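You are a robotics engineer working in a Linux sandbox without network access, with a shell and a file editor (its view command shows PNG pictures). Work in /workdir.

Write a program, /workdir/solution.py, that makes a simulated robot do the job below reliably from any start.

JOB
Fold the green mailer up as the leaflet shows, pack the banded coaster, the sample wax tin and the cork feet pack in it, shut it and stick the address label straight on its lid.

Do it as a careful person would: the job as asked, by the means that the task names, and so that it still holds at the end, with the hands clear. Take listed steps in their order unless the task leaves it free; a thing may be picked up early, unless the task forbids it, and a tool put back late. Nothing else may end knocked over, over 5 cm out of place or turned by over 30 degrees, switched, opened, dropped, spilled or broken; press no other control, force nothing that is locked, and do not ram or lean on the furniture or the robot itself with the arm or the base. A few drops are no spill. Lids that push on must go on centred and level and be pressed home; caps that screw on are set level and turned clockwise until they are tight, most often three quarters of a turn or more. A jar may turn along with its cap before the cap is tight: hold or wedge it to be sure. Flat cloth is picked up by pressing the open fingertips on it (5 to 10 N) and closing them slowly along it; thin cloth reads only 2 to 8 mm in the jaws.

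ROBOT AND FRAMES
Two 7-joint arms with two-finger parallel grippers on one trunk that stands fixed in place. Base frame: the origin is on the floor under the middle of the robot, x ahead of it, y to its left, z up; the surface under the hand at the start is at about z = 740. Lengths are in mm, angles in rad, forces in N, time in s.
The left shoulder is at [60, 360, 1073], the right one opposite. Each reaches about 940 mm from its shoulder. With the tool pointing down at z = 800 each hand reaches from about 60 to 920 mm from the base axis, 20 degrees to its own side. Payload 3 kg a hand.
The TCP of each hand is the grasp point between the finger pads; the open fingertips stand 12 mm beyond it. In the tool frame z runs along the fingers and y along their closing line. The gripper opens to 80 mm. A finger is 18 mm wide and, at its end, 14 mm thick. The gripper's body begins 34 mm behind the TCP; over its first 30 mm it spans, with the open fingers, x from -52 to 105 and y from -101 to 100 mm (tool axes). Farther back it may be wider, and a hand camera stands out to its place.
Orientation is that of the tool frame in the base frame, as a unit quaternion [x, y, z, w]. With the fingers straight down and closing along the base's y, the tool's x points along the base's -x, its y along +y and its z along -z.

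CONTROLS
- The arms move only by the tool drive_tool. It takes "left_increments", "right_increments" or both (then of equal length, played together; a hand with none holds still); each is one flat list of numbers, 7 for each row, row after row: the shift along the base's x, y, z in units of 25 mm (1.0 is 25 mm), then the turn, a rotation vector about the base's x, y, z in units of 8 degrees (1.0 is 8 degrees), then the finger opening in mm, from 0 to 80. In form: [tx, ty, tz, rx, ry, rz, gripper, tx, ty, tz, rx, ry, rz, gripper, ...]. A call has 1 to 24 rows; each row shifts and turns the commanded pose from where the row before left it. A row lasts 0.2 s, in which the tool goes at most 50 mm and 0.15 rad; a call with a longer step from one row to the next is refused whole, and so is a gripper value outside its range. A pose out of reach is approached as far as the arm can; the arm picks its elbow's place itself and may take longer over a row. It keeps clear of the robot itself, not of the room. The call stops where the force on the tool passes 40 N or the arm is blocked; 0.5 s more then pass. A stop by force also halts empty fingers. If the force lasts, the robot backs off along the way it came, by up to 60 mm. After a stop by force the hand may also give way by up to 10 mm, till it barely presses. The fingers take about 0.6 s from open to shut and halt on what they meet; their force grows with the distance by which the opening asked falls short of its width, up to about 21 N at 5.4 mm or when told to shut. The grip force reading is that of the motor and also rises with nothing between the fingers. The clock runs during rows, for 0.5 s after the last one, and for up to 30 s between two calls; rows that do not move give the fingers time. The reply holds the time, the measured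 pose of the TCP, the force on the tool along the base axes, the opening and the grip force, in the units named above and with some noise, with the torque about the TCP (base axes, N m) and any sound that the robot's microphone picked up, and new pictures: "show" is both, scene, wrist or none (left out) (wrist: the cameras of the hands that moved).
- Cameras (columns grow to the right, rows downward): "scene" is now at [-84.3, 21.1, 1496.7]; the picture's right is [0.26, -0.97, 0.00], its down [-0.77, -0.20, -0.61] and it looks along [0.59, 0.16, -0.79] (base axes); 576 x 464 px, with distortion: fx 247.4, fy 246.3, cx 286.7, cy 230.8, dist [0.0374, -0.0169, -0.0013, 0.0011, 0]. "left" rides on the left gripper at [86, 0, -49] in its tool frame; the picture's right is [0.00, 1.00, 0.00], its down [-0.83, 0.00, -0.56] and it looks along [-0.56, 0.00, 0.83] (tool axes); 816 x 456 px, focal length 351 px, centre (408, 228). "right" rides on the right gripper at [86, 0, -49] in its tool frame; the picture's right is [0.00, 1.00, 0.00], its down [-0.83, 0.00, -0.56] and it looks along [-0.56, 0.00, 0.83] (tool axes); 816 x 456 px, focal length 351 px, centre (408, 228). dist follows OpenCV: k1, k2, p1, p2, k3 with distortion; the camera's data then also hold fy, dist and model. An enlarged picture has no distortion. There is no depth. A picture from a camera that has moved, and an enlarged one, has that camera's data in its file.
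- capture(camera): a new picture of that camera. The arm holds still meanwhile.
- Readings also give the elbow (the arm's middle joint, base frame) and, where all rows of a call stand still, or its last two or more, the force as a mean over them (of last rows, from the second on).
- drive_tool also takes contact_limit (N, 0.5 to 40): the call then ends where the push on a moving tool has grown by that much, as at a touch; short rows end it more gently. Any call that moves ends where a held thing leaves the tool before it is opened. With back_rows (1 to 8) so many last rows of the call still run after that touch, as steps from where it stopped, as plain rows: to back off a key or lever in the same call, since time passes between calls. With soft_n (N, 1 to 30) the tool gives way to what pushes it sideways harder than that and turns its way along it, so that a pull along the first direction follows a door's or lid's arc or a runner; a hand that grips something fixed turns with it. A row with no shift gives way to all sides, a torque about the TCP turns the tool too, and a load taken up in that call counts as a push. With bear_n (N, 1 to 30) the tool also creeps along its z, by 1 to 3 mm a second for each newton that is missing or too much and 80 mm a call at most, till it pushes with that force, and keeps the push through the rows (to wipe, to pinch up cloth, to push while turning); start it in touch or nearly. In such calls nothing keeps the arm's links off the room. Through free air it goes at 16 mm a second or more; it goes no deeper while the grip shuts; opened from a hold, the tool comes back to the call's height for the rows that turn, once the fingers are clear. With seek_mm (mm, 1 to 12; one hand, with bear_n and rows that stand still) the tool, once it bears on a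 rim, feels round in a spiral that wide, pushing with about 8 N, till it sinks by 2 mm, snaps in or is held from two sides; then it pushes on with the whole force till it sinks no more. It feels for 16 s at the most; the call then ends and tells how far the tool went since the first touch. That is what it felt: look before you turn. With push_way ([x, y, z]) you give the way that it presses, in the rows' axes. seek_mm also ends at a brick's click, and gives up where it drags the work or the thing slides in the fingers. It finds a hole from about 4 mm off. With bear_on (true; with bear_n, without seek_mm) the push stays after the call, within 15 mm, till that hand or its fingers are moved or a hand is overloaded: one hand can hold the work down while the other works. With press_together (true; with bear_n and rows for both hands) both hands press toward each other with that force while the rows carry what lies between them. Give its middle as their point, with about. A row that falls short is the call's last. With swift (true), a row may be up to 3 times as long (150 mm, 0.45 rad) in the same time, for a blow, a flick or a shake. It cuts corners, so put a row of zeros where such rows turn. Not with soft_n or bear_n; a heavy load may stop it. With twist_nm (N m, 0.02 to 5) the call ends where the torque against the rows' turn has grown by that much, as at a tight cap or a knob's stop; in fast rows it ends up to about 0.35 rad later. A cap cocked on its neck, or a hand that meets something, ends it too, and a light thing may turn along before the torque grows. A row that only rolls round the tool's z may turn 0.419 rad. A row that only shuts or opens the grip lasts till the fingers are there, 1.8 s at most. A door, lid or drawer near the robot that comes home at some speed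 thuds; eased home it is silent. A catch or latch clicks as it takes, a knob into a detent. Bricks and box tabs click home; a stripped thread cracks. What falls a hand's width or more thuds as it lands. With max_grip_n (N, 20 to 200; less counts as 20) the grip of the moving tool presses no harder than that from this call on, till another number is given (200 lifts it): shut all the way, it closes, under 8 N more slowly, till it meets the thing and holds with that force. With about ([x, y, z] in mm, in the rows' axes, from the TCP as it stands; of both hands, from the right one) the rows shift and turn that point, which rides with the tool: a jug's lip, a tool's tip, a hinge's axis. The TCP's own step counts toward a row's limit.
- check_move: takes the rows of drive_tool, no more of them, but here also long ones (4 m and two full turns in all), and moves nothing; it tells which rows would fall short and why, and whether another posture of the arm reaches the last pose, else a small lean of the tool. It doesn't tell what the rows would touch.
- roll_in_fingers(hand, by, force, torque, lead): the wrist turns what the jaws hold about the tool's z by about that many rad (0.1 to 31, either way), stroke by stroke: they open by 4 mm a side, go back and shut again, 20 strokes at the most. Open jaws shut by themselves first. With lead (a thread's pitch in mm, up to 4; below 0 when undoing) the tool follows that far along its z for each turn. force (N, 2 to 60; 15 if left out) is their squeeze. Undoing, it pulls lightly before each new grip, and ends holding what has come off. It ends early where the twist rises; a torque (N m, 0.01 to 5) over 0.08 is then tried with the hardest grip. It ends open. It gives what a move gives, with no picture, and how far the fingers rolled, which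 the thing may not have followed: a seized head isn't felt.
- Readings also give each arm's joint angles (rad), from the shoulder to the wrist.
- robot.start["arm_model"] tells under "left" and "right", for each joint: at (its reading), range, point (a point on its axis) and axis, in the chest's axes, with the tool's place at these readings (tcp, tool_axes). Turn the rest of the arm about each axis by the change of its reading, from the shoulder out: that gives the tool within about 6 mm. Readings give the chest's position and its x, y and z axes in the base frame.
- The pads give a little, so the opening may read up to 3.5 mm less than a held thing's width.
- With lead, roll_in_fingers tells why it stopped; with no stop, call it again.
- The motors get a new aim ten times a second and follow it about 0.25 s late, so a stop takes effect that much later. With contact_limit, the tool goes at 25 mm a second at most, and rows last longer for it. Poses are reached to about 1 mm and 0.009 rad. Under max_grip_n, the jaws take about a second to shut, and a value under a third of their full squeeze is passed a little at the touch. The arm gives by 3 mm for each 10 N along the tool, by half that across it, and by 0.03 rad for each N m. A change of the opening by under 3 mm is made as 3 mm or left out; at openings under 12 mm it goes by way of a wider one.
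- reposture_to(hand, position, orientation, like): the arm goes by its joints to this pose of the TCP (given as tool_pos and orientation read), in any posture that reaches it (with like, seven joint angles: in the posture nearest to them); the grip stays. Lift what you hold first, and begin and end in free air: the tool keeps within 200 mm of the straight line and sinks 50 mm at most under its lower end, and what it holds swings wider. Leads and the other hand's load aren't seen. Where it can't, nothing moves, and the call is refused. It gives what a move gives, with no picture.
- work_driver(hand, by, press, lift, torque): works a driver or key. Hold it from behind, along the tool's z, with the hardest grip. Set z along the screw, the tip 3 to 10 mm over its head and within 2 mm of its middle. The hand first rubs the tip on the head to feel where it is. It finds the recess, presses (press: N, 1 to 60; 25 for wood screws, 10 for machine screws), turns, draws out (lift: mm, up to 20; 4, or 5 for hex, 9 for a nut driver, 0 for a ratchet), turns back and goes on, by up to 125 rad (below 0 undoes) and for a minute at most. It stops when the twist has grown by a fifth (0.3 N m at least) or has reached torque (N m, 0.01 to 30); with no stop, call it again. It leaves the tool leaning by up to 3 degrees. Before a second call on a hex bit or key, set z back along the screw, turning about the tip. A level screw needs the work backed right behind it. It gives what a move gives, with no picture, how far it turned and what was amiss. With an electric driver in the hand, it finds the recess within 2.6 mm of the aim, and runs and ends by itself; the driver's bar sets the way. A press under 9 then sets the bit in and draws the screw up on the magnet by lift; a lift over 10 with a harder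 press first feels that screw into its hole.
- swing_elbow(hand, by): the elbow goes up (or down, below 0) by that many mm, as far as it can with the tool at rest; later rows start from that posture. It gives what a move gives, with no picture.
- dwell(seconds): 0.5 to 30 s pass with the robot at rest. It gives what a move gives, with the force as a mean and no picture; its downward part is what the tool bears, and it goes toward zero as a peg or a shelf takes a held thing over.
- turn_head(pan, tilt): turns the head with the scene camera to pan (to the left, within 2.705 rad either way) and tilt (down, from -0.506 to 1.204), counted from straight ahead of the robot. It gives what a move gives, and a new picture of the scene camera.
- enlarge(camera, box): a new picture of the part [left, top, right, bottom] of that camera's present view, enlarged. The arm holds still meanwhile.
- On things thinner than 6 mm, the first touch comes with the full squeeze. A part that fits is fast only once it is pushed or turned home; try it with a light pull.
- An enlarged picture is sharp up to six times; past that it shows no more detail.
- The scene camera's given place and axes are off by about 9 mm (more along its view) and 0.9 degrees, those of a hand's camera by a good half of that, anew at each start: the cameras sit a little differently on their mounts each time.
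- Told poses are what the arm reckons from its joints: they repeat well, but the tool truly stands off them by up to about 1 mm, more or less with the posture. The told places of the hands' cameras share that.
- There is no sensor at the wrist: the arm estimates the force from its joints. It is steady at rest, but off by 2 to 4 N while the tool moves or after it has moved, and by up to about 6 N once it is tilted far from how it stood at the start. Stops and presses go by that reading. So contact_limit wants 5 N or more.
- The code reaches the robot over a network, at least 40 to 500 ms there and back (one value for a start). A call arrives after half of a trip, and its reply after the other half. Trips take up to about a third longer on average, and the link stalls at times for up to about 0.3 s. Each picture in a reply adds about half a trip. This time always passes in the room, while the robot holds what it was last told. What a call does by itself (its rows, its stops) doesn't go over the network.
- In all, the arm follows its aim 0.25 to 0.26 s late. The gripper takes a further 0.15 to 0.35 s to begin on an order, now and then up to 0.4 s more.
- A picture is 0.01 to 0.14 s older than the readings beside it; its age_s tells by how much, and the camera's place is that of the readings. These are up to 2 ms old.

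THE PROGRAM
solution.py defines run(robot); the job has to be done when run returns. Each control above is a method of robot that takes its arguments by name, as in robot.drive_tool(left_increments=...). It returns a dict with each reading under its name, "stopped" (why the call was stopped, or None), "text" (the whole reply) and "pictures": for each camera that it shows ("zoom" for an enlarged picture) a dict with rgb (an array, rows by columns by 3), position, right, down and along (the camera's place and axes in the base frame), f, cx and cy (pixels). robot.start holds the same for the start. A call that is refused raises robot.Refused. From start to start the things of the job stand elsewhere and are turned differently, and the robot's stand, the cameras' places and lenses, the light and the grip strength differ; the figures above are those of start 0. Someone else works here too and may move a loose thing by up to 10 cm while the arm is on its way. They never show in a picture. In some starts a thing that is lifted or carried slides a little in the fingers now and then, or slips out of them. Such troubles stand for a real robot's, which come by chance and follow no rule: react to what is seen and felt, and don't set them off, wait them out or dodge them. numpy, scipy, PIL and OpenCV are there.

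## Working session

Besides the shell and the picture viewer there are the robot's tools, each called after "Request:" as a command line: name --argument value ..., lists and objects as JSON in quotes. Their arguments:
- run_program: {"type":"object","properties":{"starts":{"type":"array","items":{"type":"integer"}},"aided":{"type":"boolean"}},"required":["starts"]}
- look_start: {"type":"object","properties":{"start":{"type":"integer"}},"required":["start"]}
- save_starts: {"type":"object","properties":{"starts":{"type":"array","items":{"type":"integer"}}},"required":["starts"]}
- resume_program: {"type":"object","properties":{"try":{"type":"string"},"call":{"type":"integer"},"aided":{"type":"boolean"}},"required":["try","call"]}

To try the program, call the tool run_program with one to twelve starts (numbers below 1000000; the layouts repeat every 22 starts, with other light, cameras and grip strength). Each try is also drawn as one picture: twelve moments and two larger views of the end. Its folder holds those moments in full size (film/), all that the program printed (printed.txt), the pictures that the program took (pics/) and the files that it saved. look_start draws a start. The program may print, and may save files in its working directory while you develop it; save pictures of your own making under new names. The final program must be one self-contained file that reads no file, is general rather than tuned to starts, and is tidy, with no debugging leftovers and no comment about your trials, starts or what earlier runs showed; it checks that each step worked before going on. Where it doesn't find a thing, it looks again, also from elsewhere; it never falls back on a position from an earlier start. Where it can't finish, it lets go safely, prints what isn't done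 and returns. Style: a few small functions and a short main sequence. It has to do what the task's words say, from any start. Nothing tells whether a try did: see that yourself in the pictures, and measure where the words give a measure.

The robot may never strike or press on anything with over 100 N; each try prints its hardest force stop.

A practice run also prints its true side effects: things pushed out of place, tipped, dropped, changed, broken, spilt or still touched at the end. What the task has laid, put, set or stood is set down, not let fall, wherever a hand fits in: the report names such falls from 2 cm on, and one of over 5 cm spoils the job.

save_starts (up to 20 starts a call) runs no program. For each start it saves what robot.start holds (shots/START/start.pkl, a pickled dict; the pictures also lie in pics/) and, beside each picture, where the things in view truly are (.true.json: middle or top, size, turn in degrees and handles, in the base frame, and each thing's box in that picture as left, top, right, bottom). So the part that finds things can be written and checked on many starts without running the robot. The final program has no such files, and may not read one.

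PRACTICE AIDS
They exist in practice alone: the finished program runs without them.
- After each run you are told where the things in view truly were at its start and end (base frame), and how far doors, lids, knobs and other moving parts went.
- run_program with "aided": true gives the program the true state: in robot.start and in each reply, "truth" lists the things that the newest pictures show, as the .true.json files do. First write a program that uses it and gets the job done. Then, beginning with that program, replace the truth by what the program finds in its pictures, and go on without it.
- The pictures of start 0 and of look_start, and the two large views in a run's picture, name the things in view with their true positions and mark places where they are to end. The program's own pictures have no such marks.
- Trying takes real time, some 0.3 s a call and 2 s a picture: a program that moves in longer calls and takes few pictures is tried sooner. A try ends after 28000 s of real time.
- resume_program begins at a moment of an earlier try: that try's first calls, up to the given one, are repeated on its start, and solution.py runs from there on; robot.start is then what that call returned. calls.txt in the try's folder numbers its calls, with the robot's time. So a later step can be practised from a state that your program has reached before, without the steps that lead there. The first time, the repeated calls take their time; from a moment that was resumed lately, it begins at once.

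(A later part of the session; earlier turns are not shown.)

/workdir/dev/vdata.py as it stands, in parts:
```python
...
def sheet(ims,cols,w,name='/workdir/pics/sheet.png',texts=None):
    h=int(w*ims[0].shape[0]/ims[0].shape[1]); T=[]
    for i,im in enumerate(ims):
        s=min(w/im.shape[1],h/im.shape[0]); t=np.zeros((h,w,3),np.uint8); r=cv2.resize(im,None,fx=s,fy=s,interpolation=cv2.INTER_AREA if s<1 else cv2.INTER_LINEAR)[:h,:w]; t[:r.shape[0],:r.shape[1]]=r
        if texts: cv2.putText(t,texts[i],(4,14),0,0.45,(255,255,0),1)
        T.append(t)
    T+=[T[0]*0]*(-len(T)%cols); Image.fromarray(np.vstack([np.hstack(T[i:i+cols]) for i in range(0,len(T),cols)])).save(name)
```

```bash
cd /workdir; sed -n 1318,1446p solution.py; sed -n 1570,1716p solution.py; ls runs/168_start353/pics/*.png | sed 's/.*\///' | tr '\n' ' '; echo; ls runs/168_start364/pics/*.png | sed 's/.*\///' | tr '\n' ' '
```

```text
# ---------------------------------------------------------------- packing

# How high above its foot a thing is gripped, and for each turn of the jaws its width and their opening.
GRIPS = {'coaster': (91, [(0, 12, 48)]),
         'tin': (17, [(turn, 44, 62) for turn in range(-60, 91, 30)]),
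         'cork': (17, [(0, 36, 56), (90, 70, 80)])}
Grip = namedtuple('Grip', 'height turn width opening pitch tool')


def grip_poses(place, grip):
    """A pose from which the hand's camera sees the thing, and the pose that takes it."""
    tool = place.turn @ rot(UP, grip.turn) @ grip.tool
    return [(place.origin + (grip.height + 70) * tool[:, 2] / tool[2, 2], tool, grip.opening),
            (place.at((0, 0, grip.height + 20 * abs(tool[2, 1]))), tool, grip.opening)]


def best_grip(rig, eyes, name, place, view):
    """The grip that has room around it and suits the left arm."""
    (height, turns), options = GRIPS[name], []
    tilts = (0, 0), (12, 0), (24, 0), (0, 7), (12, 7), (12, 12), (22, 12)
    for (turn, width, opening), (pitch, roll), camera in product(turns, tilts, (-1, 1)):
        turned = place.moved((0, 0, 0), turn)
        aside = np.sign(turned.local(rig.arms[LEFT].points[1])[0])
        tool = rot(FRONT, -aside * roll) @ axes(DOWN, vec(0, camera, 0)) @ rot(FRONT, pitch)
        grip = Grip(height, turn, width, opening, pitch, tool)
        look, take = grip_poses(place, grip)
        cost = 0.2 * pitch + 0.6 * roll + width / 4 + (take[1][0, 0] > 0) - 20 * view.bareness(turned, width)
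        options.append((cost + max(eyes.crowding(look), eyes.crowding(take)), grip))
    least, best = np.inf, None
    for cost, grip in sorted(options, key=lambda option: option[0]):
        if cost + 7 > least:
            break
        look, take = grip_poses(place, grip)
        cost += rig.cost(LEFT, [raised(look, 80), look, take])
        if cost < least:
            least, best = cost, grip
    if not best or eyes.crowding(grip_poses(place, best)[1]) > 22:
        raise Snag('the %s is out of reach' % name)
    return best


def pick(rig, eyes, name):
    """Take a thing with the left hand; gives the grip."""
    place, view = eyes.find(name)
    grip = best_grip(rig, eyes, name, place, view)
    rig.enter(LEFT, grip_poses(place, grip))
    pose = grip_poses(eyes.refine(name, place), grip)[1]
    rig.go(LEFT, [raised(pose, 50), raised(pose, 30)], 20)
    rig.go(LEFT, [pose], 5, contact_limit=12)
    rig.go(LEFT, [fingers(0)])
    if not 0.86 * grip.width - 3 < rig.width(LEFT) < grip.width + 3:
        raise Snag('the %s is not in the fingers' % name)
    rig.holding[LEFT], rig.source = True, raised(pose, 0, 0)
    rig.begun.add(name)
    rig.go(LEFT, [raised(pose, 25, 0)], 10)
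    rig.go(LEFT, [raised(pose, 180, 0)], 25)
    return grip


def set_down(rig, pose):
    """Lower the load to the pose, or till it touches."""
    if rig.width(LEFT) < 6:
        raise Snag('the load has slipped out of the fingers')
    rig.go(LEFT, [raised(pose, 20)], 10, contact_limit=12)
    rig.feel(LEFT, [pose])


def put_coaster(rig, eyes, grip):
    """Stand it on the floor, leaning, and let it down on one finger."""
    foot = vec(47, 5, 2.9)

    def held(box, angle, height=0):
        point = foot + 87 * lean(90 + angle) + 6 * lean(180 + angle) + (0, 0, height)
        position, tool, _ = box.pose(point, lean(angle - 90), FRONT)
        return position, tool @ rot(FRONT, grip.pitch), 0

    def propped(box):
        stages = (42, 18, 16), (36, 10, 16), (30, 4, 16), (24, 0, 15), (18, 0, 7)
        return [box.tip(foot + 95 * lean(90 + angle) + depth * lean(-outward) + 40 * lean(-90 - outward),
                        lean(-outward), FRONT, 80) for angle, outward, depth in stages]

    box = approach(rig, eyes, LEFT, lambda box: [held(box, 80, 150), held(box, 66)] + propped(box), CLEAR + 60)
    lower = propped(box)
    away = lower[-1][0] - 10 * box.axes[:, 0], *lower[-1][1:]
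    rig.go(LEFT, [held(box, 74, 85)], 15)
    set_down(rig, held(box, 66))
    rig.go(LEFT, [fingers(opening) for opening in (18, 26, 34, 42, 50, 58, 66, 74, 80)])
    rig.go(LEFT, lower + [away], 3)
    rig.go(LEFT, [raised(away, 150)], 20)


def put_flat(rig, eyes, grip):
    """The tin goes on the coaster, the cork feet beside it or, if held by their ends, in front of the tin."""
    point, outward, pitch = {44: ((25, 8, 15), -6, 7), 36: ((-58, 0, 7), 12, 0), 70: ((25, -35, 19), -6, 3)}[grip.width]
    opening = min(80, grip.width + 10)

    def held(box, height, opening=0):
        z, gap = lean(outward), 2 + grip.width / 2 * sin(abs(outward)) + 25 * sin(abs(grip.pitch - pitch))
        position, tool, _ = box.pose(point + vec(0, 0, height + gap) - 17 * z, z, FRONT)
        return position, tool @ rot(FRONT, pitch), opening

    box = approach(rig, eyes, LEFT, lambda box: [held(box, 130), held(box, 0)], CLEAR + 25)
    rig.go(LEFT, [held(box, 70)], 20)
    set_down(rig, held(box, 0))
    rig.go(LEFT, [fingers(opening)] + STILL + [held(box, 150, opening)], 20)


def is_packed(rig, eyes, name):
    """Look into the mailer, from a second place if need be."""
    poses = [eyes.box.pose(point, DOWN, FRONT, 80) for point in ((0, 0, 190), (-30, 0, 150))]
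    if np.linalg.norm(rig.pose(LEFT)[0] - poses[0][0]) > 150:
        rig.enter(LEFT, poses)
    for pose in poses:
        rig.go(LEFT, [pose] + STILL)
        eyes.locate()
        packed = eyes.lies_inside('lying coaster' if name == 'coaster' else name)
        if packed:
            break
    rig.park(LEFT)
    return packed


def pack(rig, eyes, name, put):
    if name not in rig.begun or not is_packed(rig, eyes, name):
        put(rig, eyes, pick(rig, eyes, name))
        if not is_packed(rig, eyes, name):
            raise Snag('the %s is not in the mailer' % name)


# ---------------------------------------------------------------- the label

Pinch = namedtuple('Pinch', 'side dip skew')


def pinch_pose(frame, pinch, point, dip, opening, away=0):
    """From the front and askew, with the jaws closing on the faces of a sheet that dips along v."""
    skew = rot(along(dip - 90), pinch.skew)
    return frame.on(pinch.side).tip(point - away * skew @ along(dip), skew @ along(dip), -skew @ OUT, opening)


def peel_poses(feeder, pinch):
    """Up to the end that stands out of the feeder, and away with it."""
    stages = (0, 36, 40), (0, 36, 0), (15, 0, 0), (50, 0, 0), (150, 0, 0)
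    return [pinch_pose(feeder, pinch, vec(0, -45 + min(8, height / 6), 80 + height), pinch.dip, opening, away)
            for height, opening, away in stages]


def label_pose(box, pinch, slope, height=0, opening=0, back=0):
    """The label's far end at the back of the lid, and its near end in the fingers."""
    chord = 102 - max(0, 46 - slope) ** 2 / 400
    return pinch_pose(box, pinch, (0, 57 - back, 69 + height) - chord * along(slope), 52, opening)


def take_label(rig, feeder):
    """Peel it off with the hand and at the slant that suit best; gives that pinch."""
    def cost(pinch):
        poses = peel_poses(feeder, pinch)
        habit = 0.15 * pinch.dip - 0.1 * pinch.skew + 10 * pinch.side + 15 * (pinch in rig.begun)
        return habit + rig.cost(pinch.side, poses[-1:] + poses[:2])

    pinch = min(map(Pinch._make, product(HAND, (38, 45, 52), (14, 22, 30))), key=cost)
    poses = peel_poses(feeder, pinch)
    rig.begun.add(pinch)
    rig.rise(-pinch.side, CLEAR + 170)
    rig.enter(pinch.side, poses[:2])
    rig.go(pinch.side, poses[1:2], 10)
    rig.go(pinch.side, [fingers(0)] + STILL)
    rig.go(pinch.side, poses[2:4], 6)
    rig.go(pinch.side, poses[4:], 15)
    return pinch


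def lay_label(rig, eyes, feeder, pinch):
    """Touch the far end down, lay the rest toward the front and let go while the other hand holds it."""
    side = pinch.side
    box = approach(rig, eyes, side, lambda box: [label_pose(box, pinch, 59, 50), label_pose(box, pinch, 12)])
    if eyes.still_at('label', feeder):
        raise Snag('the label is still in the feeder')
    rig.go(side, [label_pose(box, pinch, 59, 10)], 20)
    rig.go(side, [label_pose(box, pinch, slope) for slope in (59, 54, 46, 36, 26, 18, 13)], 5)
    rig.enter(-side, [box.on(-side).tip((15, 40, 79), (-0.6, -0.3, -1), OUT, 0)])
    rig.press(-side, 6, bear_on=True)
    rig.go(side, [label_pose(box, pinch, 13, 0, 6), label_pose(box, pinch, 13, 5, 16)] + STILL
           + [label_pose(box, pinch, 13, 5, 16, 35)], 3)
    rig.park(side)
    rig.park(-side)


def stick_label(rig, eyes):
    if not eyes.label_on_lid():
        feeder, _ = eyes.find('label')
        lay_label(rig, eyes, feeder, take_label(rig, feeder))
    if not eyes.label_on_lid():
        raise Snag('the label is not on the lid')


def smooth_label(rig, eyes):
    def dab(v, height):
        return eyes.box.tip((0, v, 68 + height), DOWN, FRONT, 24)

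    rig.enter(RIGHT, [dab(48, 10), dab(-48, 10)])
    for v in np.linspace(48, -48, 6):
        rig.go(RIGHT, [dab(v, 10), dab(v, 6)], 10)
        rig.press(RIGHT, 8)
        rig.aim[RIGHT] = rig.pose(RIGHT)
        rig.go(RIGHT, [dab(v, 14)], 10)
    rig.park(RIGHT)
    offset = eyes.label_on_lid()
    if not offset or abs(offset[1]) > 12 or abs(offset[2]) > 8:
        raise Snag('the label does not lie straight on the lid')


STEPS = [
    ('find the blank', survey),
    ('raise the front and the back wall', raise_walls),
    ('fold the left ears in', fold_ears, LEFT, -172),
    ('fold the right ears in', fold_ears, RIGHT, HEEL),
    ('crease the right flap', crease_flap, RIGHT),
    ('roll the right wall over', close_side, RIGHT, first_wall),
    ('roll the left wall over', close_side, LEFT, second_wall),
    ('pack the coaster', pack, 'coaster', put_coaster),
    ('pack the tin', pack, 'tin', put_flat),
    ('pack the cork feet', pack, 'cork', put_flat),
    ('fold the left wing in', fold_wing, LEFT, 75),
    ('fold the right wing in', fold_wing, RIGHT, 52),
    ('fold the tuck flap in', fold_tuck),
    ('shut the lid', shut),
    ('stick the label on', stick_label),
    ('press the label down', smooth_label)]


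def let_go(rig, eyes):
    """Put back what is carried, open both hands, draw them back along the fingers and park them."""
    rig.wait(1)
    if rig.source and rig.holding[LEFT] and rig.width(LEFT) > 6:
        rig.enter(LEFT, [raised(rig.source, 40)])
        rig.feel(LEFT, [rig.source])
    rig.source = None
    for side in HAND:
        position, tool = rig.aim[side] = rig.pose(side)
        if position[2] < CLEAR - 50:
            if rig.holding[side] and rig.width(side) < 6:
                release_card(rig, eyes, side, 24)
            else:
                rig.go(side, [fingers(min(80, rig.width(side) + 14))] + STILL)
            rig.go(side, [(position - 60 * tool[:, 2], None, None)], 15)
            rig.rise(side)
    for side in HAND:
        rig.park(side)


def attempt(rig, eyes, step, details):
    """Do a step; if it goes wrong, let go, look again and begin it anew."""
    for again in range(5):
        try:
            if again:
                let_go(rig, eyes)
                if step is not survey:
                    eyes.locate()
            step(rig, eyes, *details)
            return True
        except (Snag, rig.robot.Refused) as snag:
            print('Trouble:', snag)
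    return False


def run(robot):
    rig = Rig(robot)
    eyes = Eyes(rig)
    for number, (_, step, *details) in enumerate(STEPS):
        if not attempt(rig, eyes, step, details):
            with suppress(Snag, robot.Refused):
                let_go(rig, eyes)
            print('Not done:', '; '.join(task for task, *_ in STEPS[number:]))
            return
000_left.png 000_right.png 000_scene.png 001_scene.png 008_zoom.png 013_left.png 015_left.png 018_left.png 020_left.png 028_right.png 030_right.png 033_right.png 035_right.png 039_zoom.png 040_zoom.png 041_zoom.png 042_zoom.png 043_zoom.png 044_zoom.png 051_zoom.png 052_left.png 053_right.png 117_right.png 122_zoom.png 126_zoom.png 127_right.png 130_zoom.png 131_right.png 150_right.png 155_zoom.png 159_zoom.png 160_left.png 163_zoom.png 164_left.png 182_left.png 187_zoom.png 191_zoom.png 192_left.png 195_zoom.png 196_left.png 216_left.png 222_zoom.png 226_zoom.png 227_right.png 234_zoom.png 235_left.png 236_right.png 243_zoom.png 244_left.png 245_right.png 253_zoom.png 254_left.png 255_right.png 271_zoom.png 274_zoom.png 275_right.png 278_zoom.png 279_right.png 293_zoom.png 294_left.png 295_right.png 300_right.png 314_zoom.png 315_zoom.png 318_left.png 328_zoom.png 329_left.png 338_zoom.png 339_left.png 340_left.png 343_zoom.png 346_left.png 364_zoom.png 365_left.png 371_zoom.png 372_left.png 373_left.png 377_zoom.png 380_left.png 391_zoom.png 395_zoom.png 396_left.png 397_left.png 400_zoom.png 401_left.png 402_left.png 405_zoom.png 408_left.png 417_zoom.png 418_left.png 425_zoom.png 426_left.png 427_left.png 430_zoom.png 433_zoom.png 434_right.png 437_zoom.png 438_right.png 440_zoom.png 441_right.png 453_right.png 456_zoom.png 457_zoom.png 460_zoom.png 461_left.png 464_zoom.png 465_left.png 477_left.png 480_zoom.png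 483_zoom.png 484_left.png 487_zoom.png 488_left.png 502_left.png 506_zoom.png 509_zoom.png 510_right.png 521_zoom.png 522_zoom.png 523_zoom.png 524_zoom.png 535_zoom.png 536_left.png 537_zoom.png 549_zoom.png 550_zoom.png 574_zoom.png 575_zoom.png 
000_left.png 000_right.png 000_scene.png 001_scene.png 006_zoom.png 011_left.png 013_left.png 016_left.png 018_left.png 026_right.png 028_right.png 031_right.png 033_right.png 037_zoom.png 038_zoom.png 039_zoom.png 040_zoom.png 041_zoom.png 042_zoom.png 049_zoom.png 050_left.png 051_right.png 117_right.png 121_zoom.png 125_zoom.png 126_right.png 129_zoom.png 130_right.png 148_right.png 154_zoom.png 158_zoom.png 159_left.png 162_zoom.png 163_left.png 181_left.png 186_zoom.png 190_zoom.png 191_left.png 194_zoom.png 195_left.png 215_left.png 221_zoom.png 225_zoom.png 226_right.png 233_zoom.png 234_left.png 235_right.png 242_zoom.png 243_left.png 244_right.png 252_zoom.png 253_left.png 254_right.png 270_zoom.png 273_zoom.png 274_right.png 277_zoom.png 278_right.png 292_zoom.png 293_left.png 294_right.png 299_right.png 313_zoom.png 314_zoom.png 317_left.png 327_zoom.png 328_left.png 337_zoom.png 338_left.png 339_left.png 342_zoom.png 345_left.png 355_zoom.png 356_left.png 360_zoom.png 361_left.png 367_zoom.png 368_left.png 369_left.png 372_zoom.png 375_left.png 385_left.png 390_zoom.png 394_zoom.png 395_left.png 396_left.png 398_zoom.png 399_left.png 400_left.png 403_zoom.png 407_left.png 416_zoom.png 417_left.png 423_zoom.png 424_left.png 425_left.png 428_zoom.png 432_zoom.png 433_right.png 436_zoom.png 437_right.png 439_zoom.png 440_right.png 451_right.png 455_zoom.png 456_zoom.png 459_zoom.png 460_left.png 463_zoom.png 464_left.png 475_left.png 479_zoom.png 482_zoom.png 483_left.png 486_zoom.png 487_left.png 501_left.png 505_zoom.png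 508_zoom.png 518_zoom.png 519_zoom.png 520_zoom.png 521_zoom.png 533_zoom.png 534_left.png 535_zoom.png 547_zoom.png 548_zoom.png 571_zoom.png 572_zoom.png 
```

```bash
cd /workdir; cat > dev/y9.py <<'E'
import sys,glob,cv2,numpy as np,os
rows=[]
for spec in sys.argv[1:]:
    run,a,b=spec.split(':')
    fs=[f for f in sorted(glob.glob('/workdir/runs/%s/pics/*.png'%run)) if int(a)<=int(os.path.basename(f)[:3])<=int(b)]
    ims=[]
    for f in fs:
        im=cv2.resize(cv2.imread(f),(300,200),interpolation=cv2.INTER_AREA)
        cv2.putText(im,run[-3:]+' '+os.path.basename(f)[:-4],(2,14),0,0.5,(0,255,255),1)
        ims.append(im)
    while len(ims)%6: ims.append(np.zeros_like(ims[0]))
    for i in range(0,len(ims),6): rows.append(np.hstack(ims[i:i+6]))
cv2.imwrite('/workdir/pics/sheet.png',np.vstack(rows))
E
python3 dev/y9.py 168_start353:377:434 168_start364:372:430
```

```text
(no output)
```

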